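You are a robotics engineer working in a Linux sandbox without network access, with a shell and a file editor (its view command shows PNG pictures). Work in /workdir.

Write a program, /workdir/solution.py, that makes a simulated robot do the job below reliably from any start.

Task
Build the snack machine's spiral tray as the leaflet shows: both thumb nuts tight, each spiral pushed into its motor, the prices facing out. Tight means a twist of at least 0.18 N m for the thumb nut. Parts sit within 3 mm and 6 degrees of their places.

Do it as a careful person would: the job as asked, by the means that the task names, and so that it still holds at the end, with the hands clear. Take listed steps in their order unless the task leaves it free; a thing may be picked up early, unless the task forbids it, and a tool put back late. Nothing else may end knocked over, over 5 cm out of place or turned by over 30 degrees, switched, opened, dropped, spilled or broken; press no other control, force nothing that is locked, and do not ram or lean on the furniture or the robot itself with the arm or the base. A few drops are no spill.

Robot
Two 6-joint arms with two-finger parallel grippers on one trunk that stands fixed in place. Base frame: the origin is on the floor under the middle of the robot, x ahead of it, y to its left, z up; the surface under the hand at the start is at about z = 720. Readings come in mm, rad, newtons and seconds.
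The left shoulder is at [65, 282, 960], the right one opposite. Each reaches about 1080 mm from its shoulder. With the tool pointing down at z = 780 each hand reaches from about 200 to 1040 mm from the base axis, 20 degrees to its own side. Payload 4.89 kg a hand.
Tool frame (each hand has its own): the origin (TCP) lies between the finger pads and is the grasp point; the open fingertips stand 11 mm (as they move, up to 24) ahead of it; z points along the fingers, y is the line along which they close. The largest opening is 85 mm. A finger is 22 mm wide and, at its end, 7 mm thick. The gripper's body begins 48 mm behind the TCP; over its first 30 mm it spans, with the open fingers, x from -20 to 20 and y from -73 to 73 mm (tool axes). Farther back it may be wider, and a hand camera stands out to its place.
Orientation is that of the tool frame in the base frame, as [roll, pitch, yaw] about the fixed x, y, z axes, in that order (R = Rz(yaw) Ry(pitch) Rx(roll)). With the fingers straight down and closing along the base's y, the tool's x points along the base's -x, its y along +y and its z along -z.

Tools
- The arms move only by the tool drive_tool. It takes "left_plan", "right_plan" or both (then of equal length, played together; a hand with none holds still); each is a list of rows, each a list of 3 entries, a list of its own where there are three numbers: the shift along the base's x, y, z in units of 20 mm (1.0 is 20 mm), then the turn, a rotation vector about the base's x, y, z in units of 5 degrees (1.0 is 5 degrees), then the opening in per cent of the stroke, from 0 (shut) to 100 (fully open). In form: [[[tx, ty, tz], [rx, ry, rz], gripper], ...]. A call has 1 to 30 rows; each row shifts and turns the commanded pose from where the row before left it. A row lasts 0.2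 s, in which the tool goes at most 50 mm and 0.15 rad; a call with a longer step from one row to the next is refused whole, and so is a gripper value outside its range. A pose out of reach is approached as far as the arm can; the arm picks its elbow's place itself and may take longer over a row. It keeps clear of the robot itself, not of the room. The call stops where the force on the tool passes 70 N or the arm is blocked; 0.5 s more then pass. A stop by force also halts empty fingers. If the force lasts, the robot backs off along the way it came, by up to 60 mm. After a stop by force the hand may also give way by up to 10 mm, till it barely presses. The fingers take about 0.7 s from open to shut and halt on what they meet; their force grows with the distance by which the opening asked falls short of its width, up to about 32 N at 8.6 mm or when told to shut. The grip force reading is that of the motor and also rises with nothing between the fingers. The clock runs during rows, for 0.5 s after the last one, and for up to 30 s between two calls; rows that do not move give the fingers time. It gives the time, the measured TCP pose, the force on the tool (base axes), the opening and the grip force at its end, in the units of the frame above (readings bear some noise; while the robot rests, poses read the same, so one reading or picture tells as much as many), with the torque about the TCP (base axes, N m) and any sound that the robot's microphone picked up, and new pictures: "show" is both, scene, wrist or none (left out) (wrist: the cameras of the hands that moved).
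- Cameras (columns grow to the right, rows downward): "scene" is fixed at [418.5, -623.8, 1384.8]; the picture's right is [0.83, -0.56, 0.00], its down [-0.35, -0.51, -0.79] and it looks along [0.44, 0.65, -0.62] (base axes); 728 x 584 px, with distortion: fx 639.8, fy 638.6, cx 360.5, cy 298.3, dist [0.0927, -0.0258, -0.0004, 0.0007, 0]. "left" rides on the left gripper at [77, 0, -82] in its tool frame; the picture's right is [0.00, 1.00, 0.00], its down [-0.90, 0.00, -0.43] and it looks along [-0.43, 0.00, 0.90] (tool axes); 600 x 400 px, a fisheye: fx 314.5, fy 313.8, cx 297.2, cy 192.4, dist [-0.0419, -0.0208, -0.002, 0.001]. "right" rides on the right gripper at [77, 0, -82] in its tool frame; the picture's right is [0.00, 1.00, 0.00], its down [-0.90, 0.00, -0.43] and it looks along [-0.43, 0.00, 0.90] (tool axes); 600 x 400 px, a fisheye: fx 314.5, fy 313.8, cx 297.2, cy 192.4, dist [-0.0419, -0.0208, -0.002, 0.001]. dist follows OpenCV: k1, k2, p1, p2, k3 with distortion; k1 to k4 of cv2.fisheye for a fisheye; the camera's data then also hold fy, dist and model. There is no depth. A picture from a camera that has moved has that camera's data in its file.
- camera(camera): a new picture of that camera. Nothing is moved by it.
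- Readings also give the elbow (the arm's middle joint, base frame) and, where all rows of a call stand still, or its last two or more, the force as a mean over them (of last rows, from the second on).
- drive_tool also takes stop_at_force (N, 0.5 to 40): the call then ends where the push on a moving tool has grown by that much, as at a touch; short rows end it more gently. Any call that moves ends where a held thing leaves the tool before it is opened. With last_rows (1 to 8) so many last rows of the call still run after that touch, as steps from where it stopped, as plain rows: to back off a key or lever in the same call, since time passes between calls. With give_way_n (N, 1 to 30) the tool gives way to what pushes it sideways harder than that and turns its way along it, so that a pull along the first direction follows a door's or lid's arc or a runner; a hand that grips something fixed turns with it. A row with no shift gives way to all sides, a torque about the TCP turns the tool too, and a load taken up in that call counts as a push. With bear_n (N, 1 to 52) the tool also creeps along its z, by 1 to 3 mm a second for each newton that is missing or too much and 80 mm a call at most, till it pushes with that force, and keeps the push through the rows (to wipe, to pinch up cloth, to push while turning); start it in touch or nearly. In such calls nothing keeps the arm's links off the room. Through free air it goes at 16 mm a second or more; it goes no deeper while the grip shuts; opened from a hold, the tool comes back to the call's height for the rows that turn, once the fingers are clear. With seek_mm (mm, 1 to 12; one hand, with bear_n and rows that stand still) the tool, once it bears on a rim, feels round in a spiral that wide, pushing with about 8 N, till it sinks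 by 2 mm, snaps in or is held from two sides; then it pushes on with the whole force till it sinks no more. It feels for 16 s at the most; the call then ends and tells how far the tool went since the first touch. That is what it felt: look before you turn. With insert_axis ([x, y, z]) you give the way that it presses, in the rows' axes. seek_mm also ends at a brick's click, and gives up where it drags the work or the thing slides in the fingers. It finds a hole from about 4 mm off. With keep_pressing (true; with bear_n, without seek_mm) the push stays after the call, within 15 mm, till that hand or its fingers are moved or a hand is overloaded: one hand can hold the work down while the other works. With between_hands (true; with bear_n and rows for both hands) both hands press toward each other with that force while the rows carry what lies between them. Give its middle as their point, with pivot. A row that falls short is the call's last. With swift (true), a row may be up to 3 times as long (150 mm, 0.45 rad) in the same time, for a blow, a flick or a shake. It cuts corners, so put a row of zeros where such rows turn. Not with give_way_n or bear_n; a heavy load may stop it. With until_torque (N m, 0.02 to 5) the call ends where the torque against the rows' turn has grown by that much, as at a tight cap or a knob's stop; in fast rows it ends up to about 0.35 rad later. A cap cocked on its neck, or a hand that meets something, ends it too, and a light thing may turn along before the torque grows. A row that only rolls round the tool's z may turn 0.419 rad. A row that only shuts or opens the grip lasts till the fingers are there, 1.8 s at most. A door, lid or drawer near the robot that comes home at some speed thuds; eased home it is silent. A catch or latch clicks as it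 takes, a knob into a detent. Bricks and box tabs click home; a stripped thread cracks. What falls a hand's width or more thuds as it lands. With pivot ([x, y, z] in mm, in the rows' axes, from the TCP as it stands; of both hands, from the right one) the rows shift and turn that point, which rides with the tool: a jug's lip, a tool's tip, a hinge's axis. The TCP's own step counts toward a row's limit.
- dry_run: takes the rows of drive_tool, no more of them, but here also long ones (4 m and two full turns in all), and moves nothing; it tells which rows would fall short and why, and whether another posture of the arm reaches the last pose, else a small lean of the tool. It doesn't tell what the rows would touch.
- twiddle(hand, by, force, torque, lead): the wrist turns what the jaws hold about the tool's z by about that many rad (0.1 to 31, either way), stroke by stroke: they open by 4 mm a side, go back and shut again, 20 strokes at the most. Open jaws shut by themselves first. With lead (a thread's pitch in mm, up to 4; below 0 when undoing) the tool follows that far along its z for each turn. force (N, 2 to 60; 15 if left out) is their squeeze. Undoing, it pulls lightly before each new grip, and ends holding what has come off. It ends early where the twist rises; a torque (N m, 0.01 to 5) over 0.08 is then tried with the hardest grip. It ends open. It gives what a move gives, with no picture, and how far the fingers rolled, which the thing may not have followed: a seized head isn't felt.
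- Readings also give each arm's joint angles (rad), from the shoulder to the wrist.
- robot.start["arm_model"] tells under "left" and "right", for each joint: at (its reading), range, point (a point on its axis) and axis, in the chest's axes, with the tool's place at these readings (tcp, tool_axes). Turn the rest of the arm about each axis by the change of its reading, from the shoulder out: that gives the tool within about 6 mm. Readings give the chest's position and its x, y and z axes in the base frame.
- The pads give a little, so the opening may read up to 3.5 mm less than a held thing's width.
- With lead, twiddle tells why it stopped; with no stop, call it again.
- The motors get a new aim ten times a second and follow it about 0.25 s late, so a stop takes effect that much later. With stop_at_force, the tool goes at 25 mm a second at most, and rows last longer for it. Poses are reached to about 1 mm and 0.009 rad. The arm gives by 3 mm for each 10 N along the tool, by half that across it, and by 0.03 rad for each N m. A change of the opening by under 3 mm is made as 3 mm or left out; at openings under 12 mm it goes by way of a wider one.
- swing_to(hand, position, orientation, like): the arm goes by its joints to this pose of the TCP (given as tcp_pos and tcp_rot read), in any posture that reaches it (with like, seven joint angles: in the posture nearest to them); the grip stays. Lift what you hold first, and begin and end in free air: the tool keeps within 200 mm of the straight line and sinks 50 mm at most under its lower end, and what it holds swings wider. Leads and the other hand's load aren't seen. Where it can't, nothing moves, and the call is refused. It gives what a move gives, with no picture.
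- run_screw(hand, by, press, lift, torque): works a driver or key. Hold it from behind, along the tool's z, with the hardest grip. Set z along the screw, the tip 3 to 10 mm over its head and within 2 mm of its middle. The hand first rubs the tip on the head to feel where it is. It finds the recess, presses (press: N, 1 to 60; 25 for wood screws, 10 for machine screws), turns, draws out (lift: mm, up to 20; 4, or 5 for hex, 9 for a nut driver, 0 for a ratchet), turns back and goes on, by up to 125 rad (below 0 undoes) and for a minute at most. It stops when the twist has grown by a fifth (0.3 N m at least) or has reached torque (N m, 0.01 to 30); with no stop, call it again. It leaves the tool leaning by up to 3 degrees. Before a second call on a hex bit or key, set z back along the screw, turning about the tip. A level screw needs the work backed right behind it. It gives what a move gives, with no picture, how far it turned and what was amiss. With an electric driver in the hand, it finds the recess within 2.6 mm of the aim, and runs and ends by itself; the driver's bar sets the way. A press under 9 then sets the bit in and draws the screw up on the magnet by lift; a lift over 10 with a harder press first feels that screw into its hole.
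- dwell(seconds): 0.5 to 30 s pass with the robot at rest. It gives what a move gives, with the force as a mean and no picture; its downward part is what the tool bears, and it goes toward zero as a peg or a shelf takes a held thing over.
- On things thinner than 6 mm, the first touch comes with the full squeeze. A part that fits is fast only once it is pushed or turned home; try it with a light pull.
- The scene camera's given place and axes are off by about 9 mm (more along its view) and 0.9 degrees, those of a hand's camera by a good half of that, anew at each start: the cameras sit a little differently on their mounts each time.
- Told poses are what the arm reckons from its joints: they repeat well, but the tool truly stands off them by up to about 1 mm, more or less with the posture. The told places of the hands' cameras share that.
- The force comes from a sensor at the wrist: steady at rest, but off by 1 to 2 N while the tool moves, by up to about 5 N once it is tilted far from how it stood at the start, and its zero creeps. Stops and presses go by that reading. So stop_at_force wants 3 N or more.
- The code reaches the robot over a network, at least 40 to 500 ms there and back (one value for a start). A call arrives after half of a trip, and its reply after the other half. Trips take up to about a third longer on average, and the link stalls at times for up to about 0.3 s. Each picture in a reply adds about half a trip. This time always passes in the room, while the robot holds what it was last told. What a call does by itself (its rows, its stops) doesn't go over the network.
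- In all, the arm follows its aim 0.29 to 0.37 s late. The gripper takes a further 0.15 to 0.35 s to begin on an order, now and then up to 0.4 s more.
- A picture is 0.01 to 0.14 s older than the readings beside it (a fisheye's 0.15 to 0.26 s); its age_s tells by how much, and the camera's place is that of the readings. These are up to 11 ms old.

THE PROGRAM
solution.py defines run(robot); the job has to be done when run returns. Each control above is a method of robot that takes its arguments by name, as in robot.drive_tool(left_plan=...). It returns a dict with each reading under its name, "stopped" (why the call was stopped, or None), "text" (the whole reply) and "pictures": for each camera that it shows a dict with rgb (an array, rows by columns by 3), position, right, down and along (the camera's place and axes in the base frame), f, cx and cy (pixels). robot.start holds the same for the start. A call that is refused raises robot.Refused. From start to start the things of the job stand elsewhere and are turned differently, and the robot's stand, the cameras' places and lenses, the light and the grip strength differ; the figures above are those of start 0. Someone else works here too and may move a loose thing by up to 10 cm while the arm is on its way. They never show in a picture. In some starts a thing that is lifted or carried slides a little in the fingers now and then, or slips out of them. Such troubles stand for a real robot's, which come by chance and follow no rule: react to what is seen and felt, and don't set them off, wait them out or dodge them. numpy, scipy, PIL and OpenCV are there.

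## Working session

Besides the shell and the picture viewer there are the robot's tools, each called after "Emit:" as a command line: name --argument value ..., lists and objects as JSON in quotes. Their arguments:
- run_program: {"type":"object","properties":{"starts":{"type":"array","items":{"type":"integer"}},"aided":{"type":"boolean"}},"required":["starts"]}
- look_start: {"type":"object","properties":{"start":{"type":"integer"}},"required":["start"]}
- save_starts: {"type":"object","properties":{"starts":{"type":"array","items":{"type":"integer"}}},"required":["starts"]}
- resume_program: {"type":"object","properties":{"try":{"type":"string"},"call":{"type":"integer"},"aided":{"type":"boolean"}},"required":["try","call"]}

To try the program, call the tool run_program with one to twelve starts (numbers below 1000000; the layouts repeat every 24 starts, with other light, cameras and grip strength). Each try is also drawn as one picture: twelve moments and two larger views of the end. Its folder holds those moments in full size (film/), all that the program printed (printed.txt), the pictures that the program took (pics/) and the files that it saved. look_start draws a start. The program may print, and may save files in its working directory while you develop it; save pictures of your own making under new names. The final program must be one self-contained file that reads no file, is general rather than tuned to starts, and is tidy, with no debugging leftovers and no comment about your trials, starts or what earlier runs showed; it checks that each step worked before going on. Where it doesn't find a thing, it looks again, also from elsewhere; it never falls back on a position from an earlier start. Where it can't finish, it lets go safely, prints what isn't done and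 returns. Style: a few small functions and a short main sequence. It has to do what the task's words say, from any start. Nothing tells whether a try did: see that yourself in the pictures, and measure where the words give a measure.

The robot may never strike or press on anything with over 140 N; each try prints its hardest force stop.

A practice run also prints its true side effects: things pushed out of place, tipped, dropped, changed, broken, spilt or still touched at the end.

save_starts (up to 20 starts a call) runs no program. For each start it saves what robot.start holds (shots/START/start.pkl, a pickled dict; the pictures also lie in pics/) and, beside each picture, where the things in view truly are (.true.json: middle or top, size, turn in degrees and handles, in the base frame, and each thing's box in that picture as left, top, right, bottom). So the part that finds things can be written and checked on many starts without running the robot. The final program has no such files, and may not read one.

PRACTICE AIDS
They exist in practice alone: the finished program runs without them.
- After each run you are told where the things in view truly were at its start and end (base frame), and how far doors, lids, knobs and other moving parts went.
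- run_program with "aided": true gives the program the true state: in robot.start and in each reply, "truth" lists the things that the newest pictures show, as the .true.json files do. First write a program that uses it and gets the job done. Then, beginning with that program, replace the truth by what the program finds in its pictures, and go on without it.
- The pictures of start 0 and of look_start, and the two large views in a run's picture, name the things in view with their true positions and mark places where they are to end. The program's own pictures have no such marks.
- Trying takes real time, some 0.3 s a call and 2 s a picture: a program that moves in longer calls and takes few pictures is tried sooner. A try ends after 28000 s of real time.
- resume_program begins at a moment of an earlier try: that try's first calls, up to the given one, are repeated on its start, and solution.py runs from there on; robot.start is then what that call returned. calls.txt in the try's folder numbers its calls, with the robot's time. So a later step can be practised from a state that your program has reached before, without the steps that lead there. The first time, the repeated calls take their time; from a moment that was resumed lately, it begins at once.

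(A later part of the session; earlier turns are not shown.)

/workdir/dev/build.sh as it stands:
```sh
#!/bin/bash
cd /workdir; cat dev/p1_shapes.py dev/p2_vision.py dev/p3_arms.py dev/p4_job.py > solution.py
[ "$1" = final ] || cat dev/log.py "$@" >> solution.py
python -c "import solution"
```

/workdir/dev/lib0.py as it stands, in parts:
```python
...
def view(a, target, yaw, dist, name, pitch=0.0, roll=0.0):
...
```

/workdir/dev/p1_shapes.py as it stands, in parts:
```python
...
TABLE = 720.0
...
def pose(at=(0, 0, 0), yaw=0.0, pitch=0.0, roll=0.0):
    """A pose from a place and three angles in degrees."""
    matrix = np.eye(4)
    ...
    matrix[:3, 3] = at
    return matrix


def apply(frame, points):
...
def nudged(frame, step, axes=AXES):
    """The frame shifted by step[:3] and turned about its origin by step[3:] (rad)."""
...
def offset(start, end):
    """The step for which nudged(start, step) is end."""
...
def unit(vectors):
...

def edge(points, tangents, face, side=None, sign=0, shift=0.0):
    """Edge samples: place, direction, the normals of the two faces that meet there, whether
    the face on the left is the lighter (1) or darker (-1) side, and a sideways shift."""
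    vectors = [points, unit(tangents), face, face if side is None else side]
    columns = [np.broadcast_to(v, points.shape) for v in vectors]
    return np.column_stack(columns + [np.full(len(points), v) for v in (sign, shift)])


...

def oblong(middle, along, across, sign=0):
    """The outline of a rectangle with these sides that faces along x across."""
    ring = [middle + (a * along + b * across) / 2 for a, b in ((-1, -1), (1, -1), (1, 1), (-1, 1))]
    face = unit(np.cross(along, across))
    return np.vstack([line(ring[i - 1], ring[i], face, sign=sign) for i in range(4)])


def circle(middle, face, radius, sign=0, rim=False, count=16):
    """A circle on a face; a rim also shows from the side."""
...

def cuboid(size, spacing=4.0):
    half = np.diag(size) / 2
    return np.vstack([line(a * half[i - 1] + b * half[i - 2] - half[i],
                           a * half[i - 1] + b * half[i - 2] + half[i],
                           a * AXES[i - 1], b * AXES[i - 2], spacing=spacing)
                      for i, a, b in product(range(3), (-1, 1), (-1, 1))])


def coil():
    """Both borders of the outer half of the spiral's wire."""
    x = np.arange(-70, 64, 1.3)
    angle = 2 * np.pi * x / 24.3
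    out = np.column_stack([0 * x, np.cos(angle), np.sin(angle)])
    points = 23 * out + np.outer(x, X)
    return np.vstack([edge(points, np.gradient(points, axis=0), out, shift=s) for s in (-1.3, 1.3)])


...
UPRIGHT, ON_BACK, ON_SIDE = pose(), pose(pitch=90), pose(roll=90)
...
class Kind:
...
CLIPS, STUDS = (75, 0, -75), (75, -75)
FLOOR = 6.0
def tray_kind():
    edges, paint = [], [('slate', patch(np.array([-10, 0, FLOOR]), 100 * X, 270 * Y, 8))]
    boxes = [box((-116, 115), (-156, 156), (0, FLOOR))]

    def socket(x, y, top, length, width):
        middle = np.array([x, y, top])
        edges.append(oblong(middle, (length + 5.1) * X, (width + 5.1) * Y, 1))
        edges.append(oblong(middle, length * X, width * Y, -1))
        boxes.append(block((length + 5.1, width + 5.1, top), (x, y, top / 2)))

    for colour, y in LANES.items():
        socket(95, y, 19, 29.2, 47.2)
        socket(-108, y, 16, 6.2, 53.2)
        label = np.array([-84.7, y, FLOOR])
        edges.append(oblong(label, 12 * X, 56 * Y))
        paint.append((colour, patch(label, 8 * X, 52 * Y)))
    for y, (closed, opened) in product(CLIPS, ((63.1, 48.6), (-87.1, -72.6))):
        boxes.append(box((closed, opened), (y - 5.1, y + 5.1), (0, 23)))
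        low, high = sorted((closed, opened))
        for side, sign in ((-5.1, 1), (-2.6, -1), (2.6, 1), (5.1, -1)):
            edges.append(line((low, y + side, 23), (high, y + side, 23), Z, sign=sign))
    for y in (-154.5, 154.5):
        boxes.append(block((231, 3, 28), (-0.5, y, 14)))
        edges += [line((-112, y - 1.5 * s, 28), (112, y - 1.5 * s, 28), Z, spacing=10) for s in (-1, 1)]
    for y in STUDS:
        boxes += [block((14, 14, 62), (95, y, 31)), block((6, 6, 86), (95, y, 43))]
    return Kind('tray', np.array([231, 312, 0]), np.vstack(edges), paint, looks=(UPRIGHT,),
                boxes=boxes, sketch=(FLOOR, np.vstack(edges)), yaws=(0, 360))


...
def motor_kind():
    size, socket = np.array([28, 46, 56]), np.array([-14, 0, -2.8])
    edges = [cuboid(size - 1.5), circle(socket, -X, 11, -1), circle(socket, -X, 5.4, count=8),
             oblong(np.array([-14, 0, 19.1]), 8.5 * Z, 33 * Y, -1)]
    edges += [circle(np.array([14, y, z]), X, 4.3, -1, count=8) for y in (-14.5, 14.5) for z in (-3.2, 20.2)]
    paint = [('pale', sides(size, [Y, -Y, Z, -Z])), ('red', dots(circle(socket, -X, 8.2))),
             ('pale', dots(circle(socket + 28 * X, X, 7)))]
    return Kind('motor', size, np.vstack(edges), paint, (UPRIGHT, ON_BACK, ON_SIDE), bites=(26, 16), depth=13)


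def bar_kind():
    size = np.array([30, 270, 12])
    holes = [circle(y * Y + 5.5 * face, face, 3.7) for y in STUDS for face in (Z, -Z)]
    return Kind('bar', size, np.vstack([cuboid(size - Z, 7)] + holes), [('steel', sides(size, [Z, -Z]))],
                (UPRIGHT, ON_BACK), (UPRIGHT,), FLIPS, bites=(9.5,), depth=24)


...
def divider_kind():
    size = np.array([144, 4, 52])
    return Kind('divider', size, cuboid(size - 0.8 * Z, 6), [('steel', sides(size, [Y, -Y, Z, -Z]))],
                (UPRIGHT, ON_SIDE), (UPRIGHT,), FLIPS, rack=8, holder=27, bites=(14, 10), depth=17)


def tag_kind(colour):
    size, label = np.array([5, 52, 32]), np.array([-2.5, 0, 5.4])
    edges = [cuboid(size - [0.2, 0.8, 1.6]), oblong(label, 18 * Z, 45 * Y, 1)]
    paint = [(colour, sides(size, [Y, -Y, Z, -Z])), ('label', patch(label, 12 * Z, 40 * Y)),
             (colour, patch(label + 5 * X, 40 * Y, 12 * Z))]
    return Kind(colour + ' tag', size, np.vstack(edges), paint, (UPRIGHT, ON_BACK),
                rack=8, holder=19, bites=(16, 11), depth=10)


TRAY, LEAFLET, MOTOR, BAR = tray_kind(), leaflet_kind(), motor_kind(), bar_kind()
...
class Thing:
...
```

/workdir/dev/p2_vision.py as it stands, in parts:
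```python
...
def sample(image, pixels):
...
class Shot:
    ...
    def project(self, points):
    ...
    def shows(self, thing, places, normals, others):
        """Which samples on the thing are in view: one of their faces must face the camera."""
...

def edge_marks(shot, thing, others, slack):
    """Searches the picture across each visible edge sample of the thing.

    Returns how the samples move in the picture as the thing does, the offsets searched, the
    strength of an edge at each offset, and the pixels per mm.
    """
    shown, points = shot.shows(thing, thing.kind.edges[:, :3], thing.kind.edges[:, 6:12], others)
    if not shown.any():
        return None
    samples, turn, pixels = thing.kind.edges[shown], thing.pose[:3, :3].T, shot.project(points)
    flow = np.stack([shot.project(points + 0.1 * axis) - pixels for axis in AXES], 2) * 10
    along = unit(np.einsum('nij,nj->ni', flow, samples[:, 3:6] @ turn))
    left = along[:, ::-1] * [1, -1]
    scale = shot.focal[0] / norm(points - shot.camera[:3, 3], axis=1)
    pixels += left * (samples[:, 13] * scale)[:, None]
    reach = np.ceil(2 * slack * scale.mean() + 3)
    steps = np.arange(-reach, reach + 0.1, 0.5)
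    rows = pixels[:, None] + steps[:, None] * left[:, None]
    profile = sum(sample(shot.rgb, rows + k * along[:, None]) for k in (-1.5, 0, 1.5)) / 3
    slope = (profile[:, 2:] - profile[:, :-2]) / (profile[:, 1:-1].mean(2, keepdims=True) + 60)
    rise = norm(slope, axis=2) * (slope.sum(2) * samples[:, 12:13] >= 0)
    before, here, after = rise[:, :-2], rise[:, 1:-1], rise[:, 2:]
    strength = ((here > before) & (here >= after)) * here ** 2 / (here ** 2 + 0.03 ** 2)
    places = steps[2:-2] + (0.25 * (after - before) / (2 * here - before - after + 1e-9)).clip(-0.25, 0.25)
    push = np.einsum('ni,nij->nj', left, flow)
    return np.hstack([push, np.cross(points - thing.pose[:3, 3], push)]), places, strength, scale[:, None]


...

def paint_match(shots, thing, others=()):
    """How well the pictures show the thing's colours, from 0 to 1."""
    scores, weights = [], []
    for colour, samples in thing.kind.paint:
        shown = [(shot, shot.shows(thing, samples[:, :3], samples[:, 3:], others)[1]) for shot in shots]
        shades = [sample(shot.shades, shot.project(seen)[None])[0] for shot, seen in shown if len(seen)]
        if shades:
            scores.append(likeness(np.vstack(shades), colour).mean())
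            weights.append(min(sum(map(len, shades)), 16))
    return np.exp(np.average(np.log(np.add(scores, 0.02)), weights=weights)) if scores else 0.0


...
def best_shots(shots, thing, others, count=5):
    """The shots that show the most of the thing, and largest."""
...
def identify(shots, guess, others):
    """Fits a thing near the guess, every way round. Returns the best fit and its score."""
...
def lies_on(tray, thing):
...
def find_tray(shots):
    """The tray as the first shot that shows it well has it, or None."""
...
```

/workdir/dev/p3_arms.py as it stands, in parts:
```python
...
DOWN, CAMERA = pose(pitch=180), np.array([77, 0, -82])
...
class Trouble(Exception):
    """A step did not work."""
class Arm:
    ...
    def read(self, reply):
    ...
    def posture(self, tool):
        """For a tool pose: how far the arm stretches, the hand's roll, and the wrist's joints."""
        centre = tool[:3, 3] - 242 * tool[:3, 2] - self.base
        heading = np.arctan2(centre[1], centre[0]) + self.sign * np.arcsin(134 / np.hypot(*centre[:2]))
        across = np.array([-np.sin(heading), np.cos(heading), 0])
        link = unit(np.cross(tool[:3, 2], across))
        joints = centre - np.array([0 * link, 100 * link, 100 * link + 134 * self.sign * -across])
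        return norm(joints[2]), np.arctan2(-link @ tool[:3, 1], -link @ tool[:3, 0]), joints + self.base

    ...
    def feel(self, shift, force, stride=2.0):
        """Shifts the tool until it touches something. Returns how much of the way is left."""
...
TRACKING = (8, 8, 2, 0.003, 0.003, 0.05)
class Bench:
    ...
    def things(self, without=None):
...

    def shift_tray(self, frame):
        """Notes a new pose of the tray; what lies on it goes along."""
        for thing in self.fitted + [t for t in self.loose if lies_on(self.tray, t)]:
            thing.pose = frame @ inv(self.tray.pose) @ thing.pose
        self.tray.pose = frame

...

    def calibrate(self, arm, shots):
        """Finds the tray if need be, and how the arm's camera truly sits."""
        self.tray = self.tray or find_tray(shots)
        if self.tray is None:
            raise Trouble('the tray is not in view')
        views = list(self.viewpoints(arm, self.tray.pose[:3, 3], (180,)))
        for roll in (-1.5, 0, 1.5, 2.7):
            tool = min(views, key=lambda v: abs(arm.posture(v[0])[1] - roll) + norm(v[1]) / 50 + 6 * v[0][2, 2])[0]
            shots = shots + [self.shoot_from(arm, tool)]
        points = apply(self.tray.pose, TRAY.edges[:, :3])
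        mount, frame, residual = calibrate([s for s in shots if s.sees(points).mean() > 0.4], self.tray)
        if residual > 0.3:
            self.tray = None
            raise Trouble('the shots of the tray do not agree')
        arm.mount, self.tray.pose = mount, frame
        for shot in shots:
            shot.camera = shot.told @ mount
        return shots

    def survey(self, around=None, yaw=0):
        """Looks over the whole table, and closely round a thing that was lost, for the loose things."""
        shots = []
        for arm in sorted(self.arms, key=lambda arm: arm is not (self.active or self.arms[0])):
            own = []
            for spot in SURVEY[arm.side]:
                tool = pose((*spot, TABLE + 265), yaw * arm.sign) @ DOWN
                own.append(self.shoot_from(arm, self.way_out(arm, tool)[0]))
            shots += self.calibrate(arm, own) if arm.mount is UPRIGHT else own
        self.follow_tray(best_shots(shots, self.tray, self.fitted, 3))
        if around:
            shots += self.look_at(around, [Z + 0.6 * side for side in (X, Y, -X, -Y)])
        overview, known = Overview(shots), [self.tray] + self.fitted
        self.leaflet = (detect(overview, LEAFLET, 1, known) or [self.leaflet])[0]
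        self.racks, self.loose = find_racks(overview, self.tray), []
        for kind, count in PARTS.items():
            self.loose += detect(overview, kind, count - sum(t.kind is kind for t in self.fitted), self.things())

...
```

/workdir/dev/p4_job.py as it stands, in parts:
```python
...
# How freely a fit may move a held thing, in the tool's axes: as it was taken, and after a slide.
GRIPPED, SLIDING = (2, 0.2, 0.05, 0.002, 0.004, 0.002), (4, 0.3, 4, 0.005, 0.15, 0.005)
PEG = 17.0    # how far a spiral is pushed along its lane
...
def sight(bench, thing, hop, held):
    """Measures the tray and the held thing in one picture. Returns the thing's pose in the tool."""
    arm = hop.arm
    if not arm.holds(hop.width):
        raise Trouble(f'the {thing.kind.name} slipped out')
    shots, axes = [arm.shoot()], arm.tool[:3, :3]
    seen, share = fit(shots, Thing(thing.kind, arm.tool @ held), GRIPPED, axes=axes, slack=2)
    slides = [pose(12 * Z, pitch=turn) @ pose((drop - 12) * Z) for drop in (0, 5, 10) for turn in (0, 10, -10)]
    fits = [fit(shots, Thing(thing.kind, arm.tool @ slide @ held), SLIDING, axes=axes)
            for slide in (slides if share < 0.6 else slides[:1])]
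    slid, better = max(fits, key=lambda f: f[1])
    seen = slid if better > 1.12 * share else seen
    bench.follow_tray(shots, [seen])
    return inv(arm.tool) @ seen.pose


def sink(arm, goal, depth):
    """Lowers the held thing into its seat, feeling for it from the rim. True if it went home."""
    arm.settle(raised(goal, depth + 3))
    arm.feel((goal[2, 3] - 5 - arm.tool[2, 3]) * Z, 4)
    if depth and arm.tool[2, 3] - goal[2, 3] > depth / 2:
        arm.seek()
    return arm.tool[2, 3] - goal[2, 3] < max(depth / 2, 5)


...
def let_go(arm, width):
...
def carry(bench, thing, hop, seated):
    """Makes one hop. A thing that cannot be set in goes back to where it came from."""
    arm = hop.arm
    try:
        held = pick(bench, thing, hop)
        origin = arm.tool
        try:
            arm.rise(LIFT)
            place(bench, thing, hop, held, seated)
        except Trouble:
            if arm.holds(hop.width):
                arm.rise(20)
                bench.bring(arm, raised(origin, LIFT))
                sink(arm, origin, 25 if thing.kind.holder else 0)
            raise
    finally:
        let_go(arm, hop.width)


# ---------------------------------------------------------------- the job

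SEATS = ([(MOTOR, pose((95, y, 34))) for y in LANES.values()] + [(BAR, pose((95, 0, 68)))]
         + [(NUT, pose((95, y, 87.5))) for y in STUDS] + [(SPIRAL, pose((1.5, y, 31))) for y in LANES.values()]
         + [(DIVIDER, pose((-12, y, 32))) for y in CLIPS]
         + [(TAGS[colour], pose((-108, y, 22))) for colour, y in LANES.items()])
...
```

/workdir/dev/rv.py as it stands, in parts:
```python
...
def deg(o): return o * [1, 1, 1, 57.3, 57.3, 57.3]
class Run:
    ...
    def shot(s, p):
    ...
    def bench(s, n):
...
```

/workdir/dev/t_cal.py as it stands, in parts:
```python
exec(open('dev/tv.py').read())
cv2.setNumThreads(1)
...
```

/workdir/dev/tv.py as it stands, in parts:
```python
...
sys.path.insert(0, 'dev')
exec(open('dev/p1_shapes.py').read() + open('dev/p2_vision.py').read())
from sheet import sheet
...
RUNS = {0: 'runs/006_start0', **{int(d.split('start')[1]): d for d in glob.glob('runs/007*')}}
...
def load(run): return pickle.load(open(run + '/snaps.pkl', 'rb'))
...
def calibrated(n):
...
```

View /tmp/s.png

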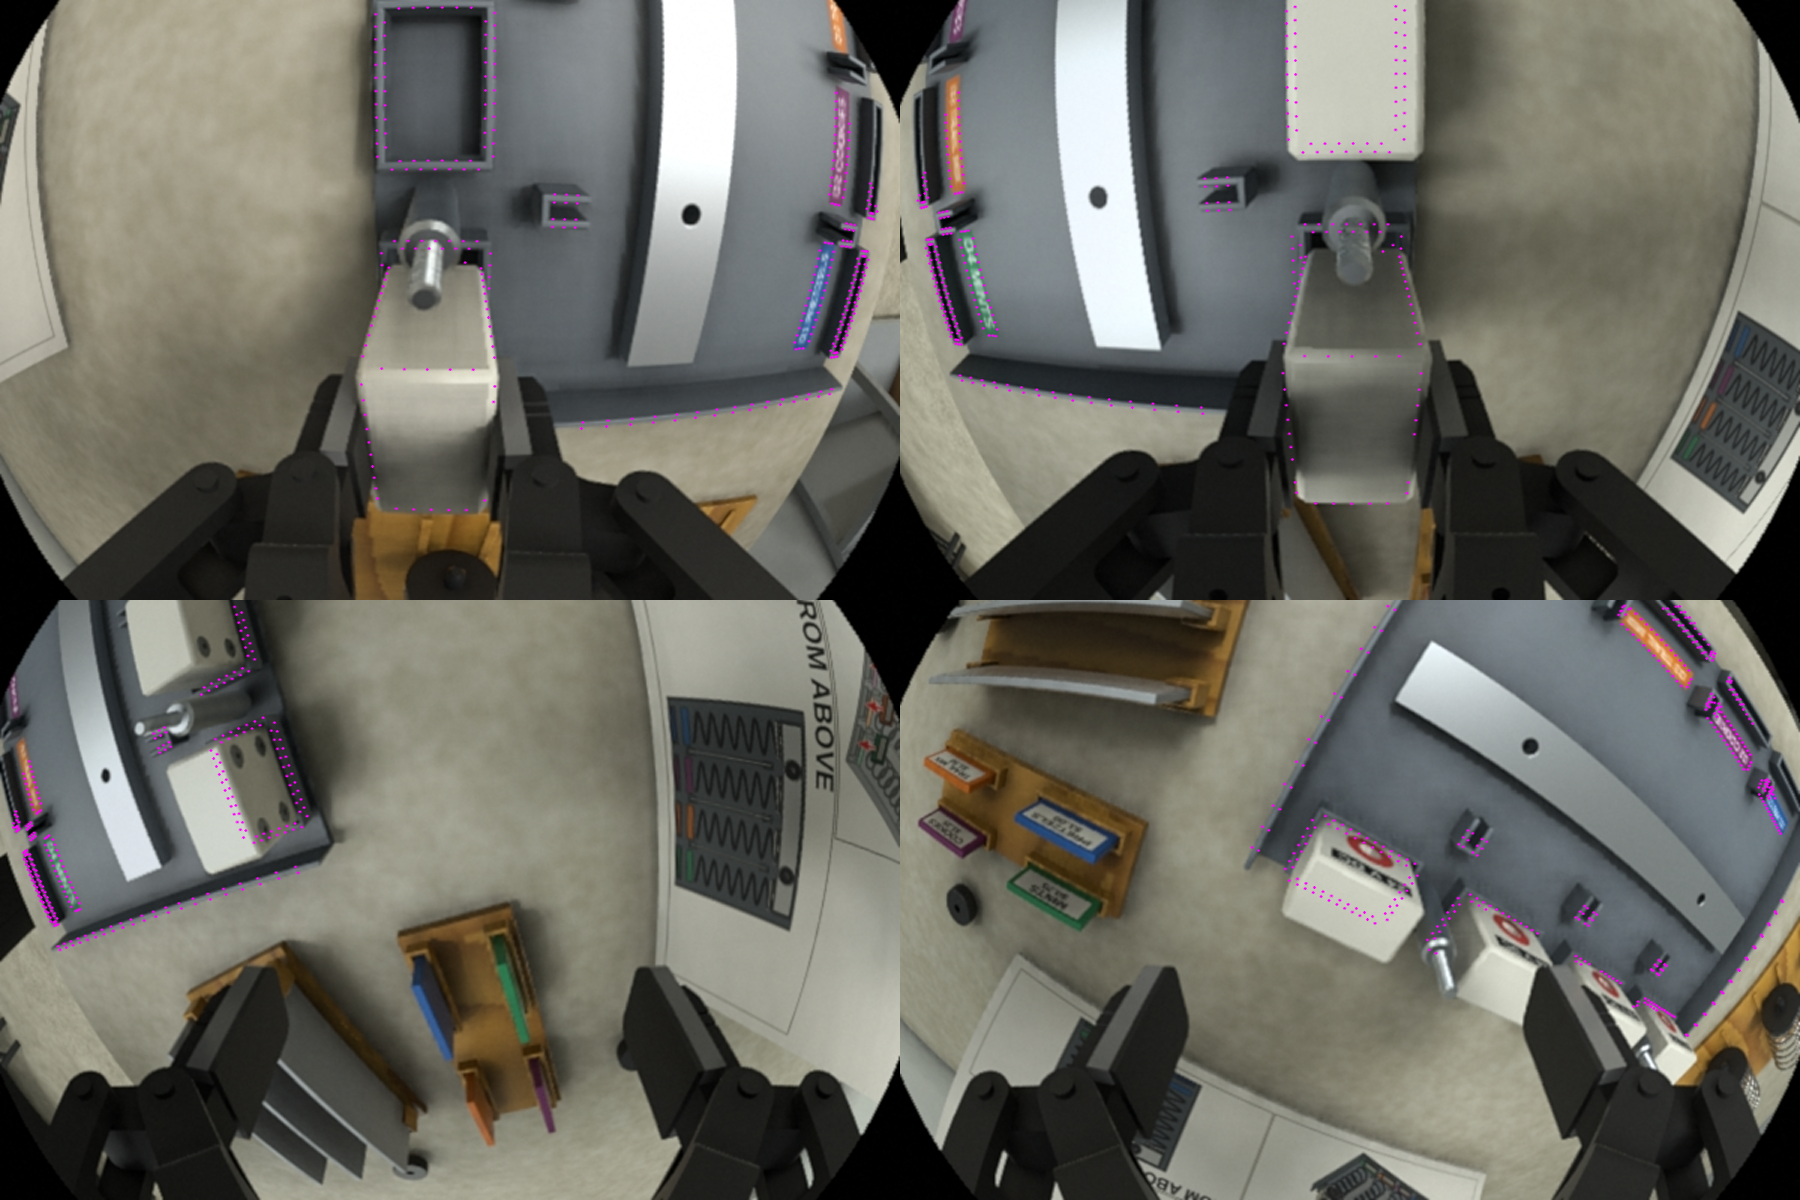

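```bash
cd /workdir && python - <<'E'
s=open('dev/p1_shapes.py').read()
a=s.index('def edge('); b=s.index('def oblong')
s=s[:a]+'''def edge(points, tangents, face, side=None, sign=0, shift=0.0, fillet=0.0):
    """Edge samples: place, direction, the normals of the two faces that meet there, whether the
    face on the left is the lighter (1) or darker (-1) side, a sideways shift and the rounding."""
    vectors = [points, unit(tangents), face, face if side is None else side]
    columns = [np.broadcast_to(v, points.shape) for v in vectors]
    return np.column_stack(columns + [np.full(len(points), v) for v in (sign, shift, fillet)])


def line(start, end, face, side=None, spacing=4.0, **details):
    start, end = np.array(start, float), np.array(end, float)
    count = max(3, int(norm(end - start) / spacing) - 1)
    share = np.arange(1, count + 1)[:, None] / (count + 1)
    return edge(start + share * (end - start), end - start, face, side, **details)


'''+s[b:]
a=s.index('def cuboid('); b=s.index('def coil')
s=s[:a]+'''def cuboid(size, fillet, spacing=4.0):
    half = np.diag(size / 2 - 0.29 * fillet)
    return np.vstack([line(a * half[i - 1] + b * half[i - 2] - half[i],
                           a * half[i - 1] + b * half[i - 2] + half[i],
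                           a * AXES[i - 1], b * AXES[i - 2], spacing, fillet=fillet)
                      for i, a, b in product(range(3), (-1, 1), (-1, 1))])


'''+s[b:]
s=s.replace("cuboid(size - 1.5)","cuboid(size, 2.5)").replace("cuboid(size - Z, 7)","cuboid(size, 1.0, 7)").replace("cuboid(size - 0.8 * Z, 6)","cuboid(size, 0.5, 6)").replace("cuboid(size - [0.2, 0.8, 1.6])","cuboid(size, 1.0)")
open('dev/p1_shapes.py','w').write(s)
s=open('dev/p2_vision.py').read()
a=s.index('def edge_marks('); b=s.index('def paint_match')
s=s[:a]+'''def rounded(samples, eye):
    """Where the edge samples show: a rounded edge's outline shifts with the point of view."""
    rays, middle = unit(eye - samples[:, :3]), unit(samples[:, 6:9] + samples[:, 9:12])
    outline = unit(np.cross(samples[:, 3:6], rays))
    outline *= np.sign((outline * middle).sum(1, keepdims=True))
    inner = ((rays * samples[:, 6:9]).sum(1) > 0.1) & ((rays * samples[:, 9:12]).sum(1) > 0.1)
    return samples[:, :3] + samples[:, 14:] * (outline - middle) * ~inner[:, None]


def edge_marks(shot, thing, others, slack):
    """Searches the picture across each visible edge sample of the thing.

    Returns how the samples move in the picture as the thing does, the offsets searched, the
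    strength of an edge at each offset, and how far off an edge may be, all in pixels.
    """
    samples = thing.kind.edges[shot.shows(thing, thing.kind.edges[:, :3], thing.kind.edges[:, 6:12], others)[0]]
    if not len(samples):
        return None
    points = apply(thing.pose, rounded(samples, apply(inv(thing.pose), shot.camera[:3, 3])))
    pixels = shot.project(points)
    flow = np.stack([shot.project(points + 0.1 * axis) - pixels for axis in AXES], 2) * 10
    along = unit(np.einsum('nij,nj->ni', flow, samples[:, 3:6] @ thing.pose[:3, :3].T))
    left = along[:, ::-1] * [1, -1]
    scale = shot.focal[0] / norm(points - shot.camera[:3, 3], axis=1)
    pixels += left * (samples[:, 13] * scale)[:, None]
    grain = max(1, scale.mean() / GRAIN)
    reach = np.ceil(2 * slack * scale.mean() / grain + 3)
    steps = grain * np.arange(-reach, reach + 0.1, 0.5)
    rows = pixels[:, None] + steps[:, None] * left[:, None]
    profile = sum(sample(shot.rgb, rows + k * along[:, None]) for k in (-1.5, 0, 1.5)) / 3
    slope = (profile[:, 2:] - profile[:, :-2]) / (profile[:, 1:-1].mean(2, keepdims=True) + 60)
    rise = norm(slope, axis=2) * (slope.sum(2) * samples[:, 12:13] >= 0)
    before, here, after = rise[:, :-2], rise[:, 1:-1], rise[:, 2:]
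    strength = ((here > before) & (here >= after)) * here ** 2 / (here ** 2 + 0.03 ** 2)
    places = steps[2:-2] + grain * (0.25 * (after - before) / (2 * here - before - after + 1e-9)).clip(-0.25, 0.25)
    push = np.einsum('ni,nij->nj', left, flow)
    motion = np.hstack([push, np.cross(points - thing.pose[:3, 3], push)])
    return motion, places, strength, np.hypot(slack * scale, 0.8 * grain)[:, None]


GRAIN = 1.8


def fit(shots, thing, spread, others=(), slack=3.0, axes=AXES):
    """Lays the thing's edges on the pictures, starting up to slack mm off.

    The spread says how freely it may shift (mm) and turn (rad) along and about the axes.
    Returns the fitted thing and the share of its edges that the pictures bear out.
    """
    step, firmness, share = np.zeros(6), np.array(spread, float) ** -2, 0.0
    for width in slack * np.array([1, 0.5, 0.2, 0]):
        here = Thing(thing.kind, nudged(thing.pose, step, axes))
        marks = [m for shot in shots if (m := edge_marks(shot, here, others, width)) is not None]
        if sum(len(m[0]) for m in marks) < 12:
            return thing, 0.0
        move = np.zeros(6)
        for _ in range(4):
            matrix, vector, found = np.diag(firmness), -firmness * step, []
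            for motion, places, strength, tolerance in marks:
                motion = motion @ np.kron(np.eye(2), axes)
                weight = strength * np.exp(-0.5 * ((places - (motion @ move)[:, None]) / tolerance) ** 2)
                mass = weight.sum(1) + 0.2
                matrix += motion.T * (weight.sum(1) / mass) @ motion
                vector += motion.T @ ((weight * places).sum(1) / mass)
                found.append(weight.max(1))
            move = np.linalg.solve(matrix, vector)
        step, found = step + move, np.concatenate(found)
        share = found.sum() / (len(found) + 10)
    return Thing(thing.kind, nudged(thing.pose, step, axes)), share


'''+s[b:]
open('dev/p2_vision.py','w').write(s)
E
python - <<'E'
exec(open('dev/rv.py').read())
r=Run('015'); b=r.bench(0)
for rad in (1.5,2,2.5,3,3.5):
  MOTOR.edges=np.vstack([cuboid(MOTOR.size,rad),MOTOR.edges[MOTOR.edges[:,14]==0]]); out=[]
  for p,h in ((50,25.5),(51,25.5),(71,25.6),(72,25.6)):
    s=r.shot(p); m=Thing(MOTOR,s.tool@inv(pose((0,0,h),90)@DOWN)); ax=s.tool[:3,:3]
    a,sa=fit([s],m,GRIPPED,axes=ax,slack=2); c,sc=fit([s],m,SLIDING,axes=ax)
    f=lambda t:(lambda o:deg(np.r_[o[:3]@ax,o[3:]@ax])[[0,1,2,4]])(offset(m.pose,t.pose))
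    out.append('%.2f%s %.2f%s'%(sa,f(a)[:2].round(1),sc,f(c).round(1)))
  print(rad,' | '.join(out))
E
python - <<'E'
exec(open('dev/tv.py').read())
import collections, copy
e=lambda a,b:abs(a-b)<.06
G={}
for nm,x,top,L,W in (('pocket',95,19,29.2,47.2),('slot',-108,16,6.2,53.2)):
    for o,add in (('out',5.1),('in',0)):
        for s in (1,-1):
            G[nm,o,'x',s]=TRAY.edges[e(TRAY.edges[:,2],top)&e(TRAY.edges[:,0],x+s*(L+add)/2)]
            G[nm,o,'y',s]=TRAY.edges[e(TRAY.edges[:,2],top)&e((TRAY.edges[:,1]+150)%75-37.5,s*(W+add)/2)]
for s in (1,-1):
    G['label x',s]=TRAY.edges[e(TRAY.edges[:,2],6)&e(TRAY.edges[:,0],-84.7+6*s)]
    G['label y',s]=TRAY.edges[e(TRAY.edges[:,2],6)&e((TRAY.edges[:,1]+150)%75-37.5,28*s)]
    for d in (5.1,2.6): G['clip',d*s]=TRAY.edges[e(TRAY.edges[:,2],23)&e((TRAY.edges[:,1]+112.5)%75-37.5,d*s)]
    for d in (153,156): G['wall',d*s]=TRAY.edges[e(TRAY.edges[:,1],d*s)]
    G['wallfoot',s]=line((-112,153*s,6),(112,153*s,6),-s*Y,spacing=10)
    G['wallbottom',s]=line((-112,156*s,0),(112,156*s,0),s*Y,spacing=10)
G['front']=line((-116,-150,6),(-116,150,6),Z,spacing=8);G['rear']=line((115,-150,6),(115,150,6),Z,spacing=8)
G['frontlow']=line((-116,-150,0),(-116,150,0),-X,spacing=8);G['rearlow']=line((115,-150,0),(115,150,0),X,spacing=8)
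G['post']=np.vstack([circle(np.array([95,y,62]),Z,7) for y in STUDS])
A=collections.defaultdict(lambda:[np.zeros((3,3)),np.zeros(3),0,0,0])
for n in sorted(RUNS):
    shots,TT,tray=calibrated(n)
    for s in shots:
        if s.name!='tray': continue
        t,sh=fit([s],tray,(8,8,2,.003,.003,.05))
        for g,E in G.items():
            k=copy.copy(TRAY); k.edges=E; m=edge_marks(s,Thing(k,t.pose),[t],1.5)
            if m is None: continue
            mo,pl,st,sc=m; w=st*np.exp(-.5*(pl/2.0)**2); i=w.argmax(1); r=np.arange(len(i)); ww=w[r,i]
            J=mo[:,:3]@t.pose[:3,:3]; A[g][0]+=J.T*ww@J; A[g][1]+=J.T@(ww*pl[r,i]); A[g][2]+=ww.sum(); A[g][3]+=len(ww); A[g][4]+=(st*np.exp(-.5*(pl/.8)**2)).max(1).sum()
for g,(M,v,w,c,q) in A.items(): print(g,np.linalg.solve(M+np.eye(3)*.003*np.trace(M),v),round(w/c,2),round(q/c,2),c)
E
```

```text
1.5 0.69[-1.  -0.1] 0.66[-0.9 -0.1 -2.6  1. ] | 0.70[-0.6 -0.1] 0.74[-0.7 -0.1 -0.4 -1.3] | 0.62[0.2 0.7] 0.67[-0.5  0.7  0.8  2.3] | 0.67[1.  0.9] 0.68[ 0.9  0.9 -0.2  3.4]
2 0.66[-0.8 -0.1] 0.63[-0.2 -0.1 -3.9  0.7] | 0.67[-0.5 -0.1] 0.74[-0.4 -0.1 -1.  -1.3] | 0.63[0.3 0.7] 0.66[-0.1  0.7  0.2  2.2] | 0.66[1.1 0.9] 0.67[ 1.3  0.9 -0.8  4. ]
2.5 0.65[-0.6 -0.2] 0.66[-0.3 -0.1 -3.1  1.2] | 0.64[-0.4 -0.1] 0.74[ 0.1 -0.1 -1.5 -1.4] | 0.62[0.3 0.6] 0.66[ 0.3  0.7 -0.4  2.1] | 0.62[1.3 0.9] 0.69[ 1.8  0.9 -1.3  3.4]
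3 0.63[-0.3 -0.1] 0.62[ 0.1 -0.1 -3.6  1.2] | 0.62[ 0.1 -0.1] 0.73[ 0.3 -0.2 -1.9 -1.4] | 0.57[0.6 0.5] 0.66[ 0.7  0.7 -1.   2. ] | 0.55[1.4 0.7] 0.61[ 1.6  0.8 -1.4  4.9]
3.5 0.62[-0.2 -0.1] 0.69[-0.1 -0.2 -2.4  2. ] | 0.60[ 0.4 -0.1] 0.73[ 0.6 -0.2 -2.3 -1.4] | 0.60[1.3 0.6] 0.64[ 1.   0.7 -1.4  2. ] | 0.56[1.5 0.6] 0.64[ 2.3  0.9 -2.3  4.5]
('pocket', 'out', 'x', 1) [0.21 0.   0.45] 0.2 0.16 2974
('pocket', 'out', 'y', 1) [0.   0.24 0.49] 0.87 0.76 1779
('pocket', 'out', 'x', -1) [-0.08 -0.   -0.41] 0.96 0.89 3323
('pocket', 'out', 'y', -1) [ 0.   -0.29  0.33] 0.89 0.78 1708
('pocket', 'in', 'x', 1) [-0.06 -0.    0.2 ] 0.98 0.95 2541
('pocket', 'in', 'y', 1) [-0.   -0.07  0.01] 0.96 0.9 1552
('pocket', 'in', 'x', -1) [ 0.04 -0.    0.32] 0.96 0.91 2750
('pocket', 'in', 'y', -1) [-0.    0.11  0.1 ] 0.97 0.92 1501
('slot', 'out', 'x', 1) [ 0.16 -0.   -0.45] 0.98 0.91 4492
('slot', 'out', 'y', 1) [-0.   -0.04  0.65] 0.83 0.74 1021
('slot', 'out', 'x', -1) [-0.08 -0.    0.56] 0.22 0.18 4458
('slot', 'out', 'y', -1) [ 0.   -0.05 -0.12] 0.85 0.79 1039
('slot', 'in', 'x', 1) [-0.32 -0.    0.2 ] 0.97 0.84 4155
('slot', 'in', 'y', 1) [-0.   -0.21  0.15] 0.98 0.92 1017
('slot', 'in', 'x', -1) [0.17 0.   0.04] 0.99 0.94 4132
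('slot', 'in', 'y', -1) [0.   0.18 0.52] 0.98 0.89 1041
('label x', 1) [0.02 0.   0.17] 0.93 0.88 4441
('label y', 1) [-0.   -0.05  0.28] 0.94 0.9 923
('clip', 5.1) [0.   0.08 0.34] 0.9 0.82 1491
('clip', 2.6) [-0.   -0.29  0.33] 0.97 0.88 1494
('wall', 153) [ 0.   -0.05 -0.32] 0.97 0.89 1289
('wall', 156) [ 0.   -0.27 -2.21] 0.6 0.21 1280
('wallfoot', 1) [-0.   -0.15  0.86] 0.87 0.75 1356
('label x', -1) [-0.04 -0.    0.12] 0.94 0.9 4484
('label y', -1) [ 0.    0.02 -0.09] 0.93 0.88 790
('clip', -5.1) [ 0.   -0.13 -0.04] 0.9 0.83 1486
('clip', -2.6) [0.   0.24 0.37] 0.97 0.87 1495
('wall', -153) [-0.   -0.25 -0.87] 0.97 0.9 1358
('wall', -156) [-0.    0.11 -2.96] 0.49 0.22 1345
('wallfoot', -1) [0.   0.19 0.91] 0.86 0.75 1283
front [ 0.79  0.   -1.41] 0.67 0.35 1898
rear [ 0.86 -0.   -1.08] 0.89 0.69 679
post [-0.1  -0.03 -1.15] 0.76 0.41 1893
frontlow [ 1.22 -0.    0.29] 0.78 0.25 36
```

```bash
cd /workdir && python - <<'E'
s=open('dev/p1_shapes.py').read()
s=s.replace('''        edges += [line((-112, y - 1.5 * s, 28), (112, y - 1.5 * s, 28), Z, spacing=10) for s in (-1, 1)]
''','''        edges.append(line((-112, y - 1.5 * np.sign(y), 27.5), (112, y - 1.5 * np.sign(y), 27.5), Z, spacing=8))
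''')
s=s.replace('''    return Kind('tray', np.array([231, 312, 0]), np.vstack(edges), paint, looks=(UPRIGHT,),
                boxes=boxes, sketch=(FLOOR, np.vstack(edges)), yaws=(0, 360))''','''    edges = np.vstack(edges)
    return Kind('tray', np.array([231, 312, 0]), edges[abs(edges[:, 0]) < 112], paint, looks=(UPRIGHT,),
                boxes=boxes, sketch=(FLOOR, edges), yaws=(0, 360))''')
s=s.replace("cuboid(size, 2.5)","cuboid(size, 2.2)")
open('dev/p1_shapes.py','w').write(s)
s=open('dev/p3_arms.py').read()
a=s.index('    def shift_tray'); b=s.index('    def calibrate')
s=s[:a]+'''    def load(self):
        return self.fitted + [thing for thing in self.loose if lies_on(self.tray, thing)]

    def shift_tray(self, frame):
        """Notes a new pose of the tray; what lies on it goes along."""
        for thing in self.load():
            thing.pose = frame @ inv(self.tray.pose) @ thing.pose
        self.tray.pose = frame

    def follow_tray(self, shots, held=()):
        """Measures the tray anew in shots that show it."""
        for search in (False, True):
            guess = find_tray(shots) if search else self.tray
            if guess is None:
                break
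            level = Thing(TRAY, pose((*guess.pose[:2, 3], TABLE), np.degrees(np.arctan2(*guess.pose[1::-1, 0]))))
            others = [Thing(t.kind, level.pose @ inv(self.tray.pose) @ t.pose) for t in self.load()]
            for slack in (3, 9):
                tray, share = fit(shots, level, TRACKING, [level, *others, *held], slack)
                if share > 0.55:
                    return self.shift_tray(tray.pose)
        raise Trouble('the tray is not where it was')

'''+s[b:]
s=s.replace("if residual > 0.3:","if residual > 0.5:")
s=s.replace("self.follow_tray(best_shots(shots, self.tray, self.fitted, 3))","self.follow_tray(best_shots(shots, self.tray, self.load(), 3))")
s=s.replace("heading = np.arctan2(centre[1], centre[0]) + self.sign * np.arcsin(134 / np.hypot(*centre[:2]))","heading = np.arctan2(centre[1], centre[0]) + self.sign * np.arcsin(134 / max(134, norm(centre[:2])))")
open('dev/p3_arms.py','w').write(s)
s=open('dev/p4_job.py').read()
s=s.replace("GRIPPED, SLIDING = (2, 0.2, 0.05, 0.002, 0.004, 0.002), (4, 0.3, 4, 0.005, 0.15, 0.005)","GRIPPED, SLIDING = (0.08, 1, 0.02, 0.001, 0.001, 0.002), (4, 1, 4, 0.003, 0.15, 0.003)")
s=s.replace("for slide in (slides if share < 0.6 else slides[:1])]","for slide in (slides if share < 0.5 else slides[:1])]")
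s=s.replace("seen = slid if better > 1.12 * share else seen","seen = slid if better > share + 0.15 else seen")
s=s.replace("arm.feel((goal[2, 3] - 5 - arm.tool[2, 3]) * Z, 4)","arm.feel((goal[2, 3] - 6 - arm.tool[2, 3]) * Z, 8 if depth else 4)")
s=s.replace("""        origin = arm.tool
        try:""","""        origin = arm.tool
        bench.loose.remove(thing)
        try:""").replace("""            raise
    finally:
        let_go(arm, hop.width)""","""            raise
        finally:
            bench.loose.append(thing)
    finally:
        let_go(arm, hop.width)""")
open('dev/p4_job.py','w').write(s)
E
python - <<'E'
exec(open('dev/rv.py').read())
r=Run('015')
for n,ps in ((0,(52,53)),(1,(57,)),(1,(58,)),(2,(65,)),(3,(73,74)),(3,(90,91))):
    b=r.bench(n); S=[r.shot(p) for p in ps]
    if len(ps)==2:
        m=[t for t in b.loose if t.kind is MOTOR][0]; m.pose=b.tray.pose@SEATS[n][1]
    t,sh=fit(S,b.tray,TRACKING,[b.tray]+b.load()); print(ps,round(sh,2),deg(offset(b.tray.pose,t.pose)),end=' ')
    if len(ps)==2:
        b.shift_tray(t.pose); f,sc=identify(S,m,b.things(m)); print(round(sc,2),deg(offset(m.pose,f.pose)),end='')
    print()
E
dev/build.sh
```

```text
(52, 53) 0.76 [-1.06  0.17  0.06 -0.14  0.11  0.33] 0.55 [ 0.65  0.21 -0.94  0.03 -0.01  0.11]
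(57,) 0.66 [ 0.1   1.48  0.45 -0.03  0.11  0.06] 
(58,) 0.67 [ 0.25  1.41  0.5  -0.09 -0.11  0.11] 
(65,) 0.65 [-0.21  1.2   0.32  0.04 -0.08  0.03] 
(73, 74) 0.65 [ 1.93 -0.08  1.03  0.2   0.39  0.17] 0.51 [-1.83 -0.22 -1.03 -0.01 -0.05 -0.06]
(90, 91) 0.68 [ 2.47 -1.    1.06 -0.13  0.26 -0.02] 0.55 [-1.92 -0.47 -1.26  0.02 -0.04  0.06]
```

Emit:
run_program --starts '[0]'

```text
start 0: the program ran to its end; ended at 2574 s after 1036 calls; force stops 0; side effects: none; picture: runs/016_start0/film.png
truly, at the start (base frame, mm): spiral tray middle [815.0, 136.0, 763.0], turned -89.0 degrees; spiral motor middle [745.0, -340.0, 748.0], turned 26.0 degrees; spiral motor middle [600.0, -231.0, 748.0], turned 113.0 degrees; spiral motor middle [880.0, -304.0, 748.0], turned -36.0 degrees; spiral motor middle [999.0, -281.0, 748.0], turned -140.0 degrees; clamp bar middle [604.0, 184.0, 726.0], turned -72.0 degrees; wire spiral middle [627.0, 492.0, 750.0], turned 173.0 degrees; wire spiral middle [706.0, 483.0, 750.0], turned 173.0 degrees; wire spiral middle [786.0, 474.0, 750.0], turned 173.0 degrees; wire spiral middle [865.0, 465.0, 750.0], turned 173.0 degrees; lane divider middle [710.0, -158.0, 754.0], turned 15.0 degrees; lane divider middle [744.0, -149.0, 754.0], turned 15.0 degrees; lane divider middle [778.0, -141.0, 754.0], turned 15.0 degrees; blue price tag middle [843.0, -103.0, 744.0], turned -86.0 degrees; purple price tag middle [889.0, -191.0, 744.0], turned -86.0 degrees; orange price tag middle [849.0, -193.0, 744.0], turned -86.0 degrees
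truly, at the end (base frame, mm): spiral tray middle [696.0, 137.0, 763.0], turned -89.0 degrees; spiral motor middle [791.0, 101.0, 754.0], turned -89.0 degrees; spiral motor middle [789.0, 251.0, 754.0], turned -89.0 degrees; spiral motor middle [793.0, 27.0, 754.0], turned -89.0 degrees; spiral motor middle [790.0, 176.0, 754.0], turned -89.0 degrees; clamp bar middle [791.0, 139.0, 788.0], turned -89.0 degrees; wire spiral middle [627.0, 492.0, 750.0], turned 173.0 degrees; wire spiral middle [706.0, 483.0, 750.0], turned 173.0 degrees; wire spiral middle [786.0, 474.0, 750.0], turned 173.0 degrees; wire spiral middle [865.0, 465.0, 750.0], turned 173.0 degrees; lane divider middle [710.0, -158.0, 754.0], turned 15.0 degrees; lane divider middle [744.0, -149.0, 754.0], turned 15.0 degrees; lane divider middle [778.0, -141.0, 754.0], turned 15.0 degrees; blue price tag middle [843.0, -103.0, 744.0], turned -86.0 degrees; purple price tag middle [889.0, -191.0, 744.0], turned -86.0 degrees; orange price tag middle [849.0, -193.0, 744.0], turned -86.0 degrees
889.  -189.2  743.3] y3.9 up1.00
    orange tag[605.7 104.3 739.4] y-178.6 up1.00
    green tag[883.  -99.6 743.4] y3.6 up1.00
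    nut[ 953.8 -175.7  727.4] y0.0 up1.00
    nut[ 774.3 -284.5  727.7] y0.0 up1.00
    spiral[627.2 500.4 751. ] y-96.1 up-0.99
    spiral[707.4 491.2 751.1] y-96.7 up-0.99
    spiral[786.1 481.9 751. ] y-96.1 up-0.99
    spiral[865.8 472.7 750.8] y-96.3 up-0.99 [26s]
2435 c979 p314 examine (nut[ 953.8 -175.4  727.4] y0.0 up1.00, 0.53) moved [ 0.   0.2 -0.  -0.   0.   0. ]
2435 c979 p314 plan hop 1.8 right w28 goal[95.  75.  87.5] y45 tilt 28 at [-6.8  0.  22.4] 
2438 c981 p315  above 0.60 [ 0.7  0.1  0.   0.  -0.  -0. ]
2445 c985 p315 settle [ 947.7 -175.3  766.8] err [ 0.2 -0.2  0.3 -0.   0.1 -0.1] 
2446 c986 p315 feel [ -0.   -0.  -17.3] left -0.2 F [ 0.  -0.1  0. ] M [-1.  0.  2.] gap 37.1 
2448 c987 p315 jaws gap 27.3 F [-0.1 -0.4  0.3] 
2454 c990 p316 sight nut 0.60 [-0.1  0.5 -0.  -0.   0.   0. ]; nut 0.67 [ 1.2  0.6 -2.2 -0.   1.1  0. ]; tra 0.74 [ 2.5  1.6 -0.6 -0.  -0.  -0.1] 
2473 c999 p317 settle [ 947.9 -175.7  752.4] err [ 0.1 -0.3 -0.6 -0.3 -0.3  0. ] 
2474 c1000 p317 read stopped in row 5 (right hand): the force on the tool changed by as much as was asked; the commanded pose now lies on the row's line, as far along as the tool got  
2474 c1000 p317 feel [-0.  -0.  -8.4] left 6.1 F [-0.4 -0.8  0.5] M [12. -5.  6.] gap 27.3 
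Looking again: the tray is not where it was.
2513 c1025 p328 tray nut 0.63 [-0.1 -0.2 -0.  -0.  -0.   0. ]; nut 0.67 [ 1.3 -0.2 -2.2 -0.   0.9  0. ]; ..5..; tra 0.70 [-2.4 -1.6  0.9  0.  -0.3  0.1] tray[696.1 137.1 720.9] y1.2 up1.00
2547 c1036 p332 survey 
    tray[696.1 137.1 720.9] y1.2 up1.00
    leaflet[977.6  78.8 720.5] y-3.0 up1.00
    divider[ 778.2 -139.5  753.7] y104.7 up1.00
    divider[ 744.5 -148.   753.7] y104.7 up1.00
    divider[ 710.9 -157.2  753.4] y104.8 up1.00
    blue tag[ 843.5 -102.3  743.7] y4.0 up1.00
    purple tag[ 888.8 -189.1  743. ] y3.6 up1.00
    orange tag[ 849.3 -191.9  743.7] y3.8 up1.00
    green tag[883.  -99.5 743.5] y3.7 up1.00
    nut[ 953.9 -175.5  727.6] y-0.0 up1.00
    nut[ 774.4 -284.3  727.7] y0.0 up1.00
    spiral[627.6 500.7 751. ] y-96.3 up-0.99
    spiral[865.8 472.9 750.7] y-96.5 up-1.00
    spiral[706.7 491.5 750.9] y-96.1 up-0.99
    spiral[786.2 482.2 750.7] y-96.2 up-1.00 [23s]
Not done: the nut could not be fitted. Still to fit: nut, nut, spiral, spiral, spiral, spiral, divider, divider, divider, blue tag, purple tag, orange tag, green tag
```

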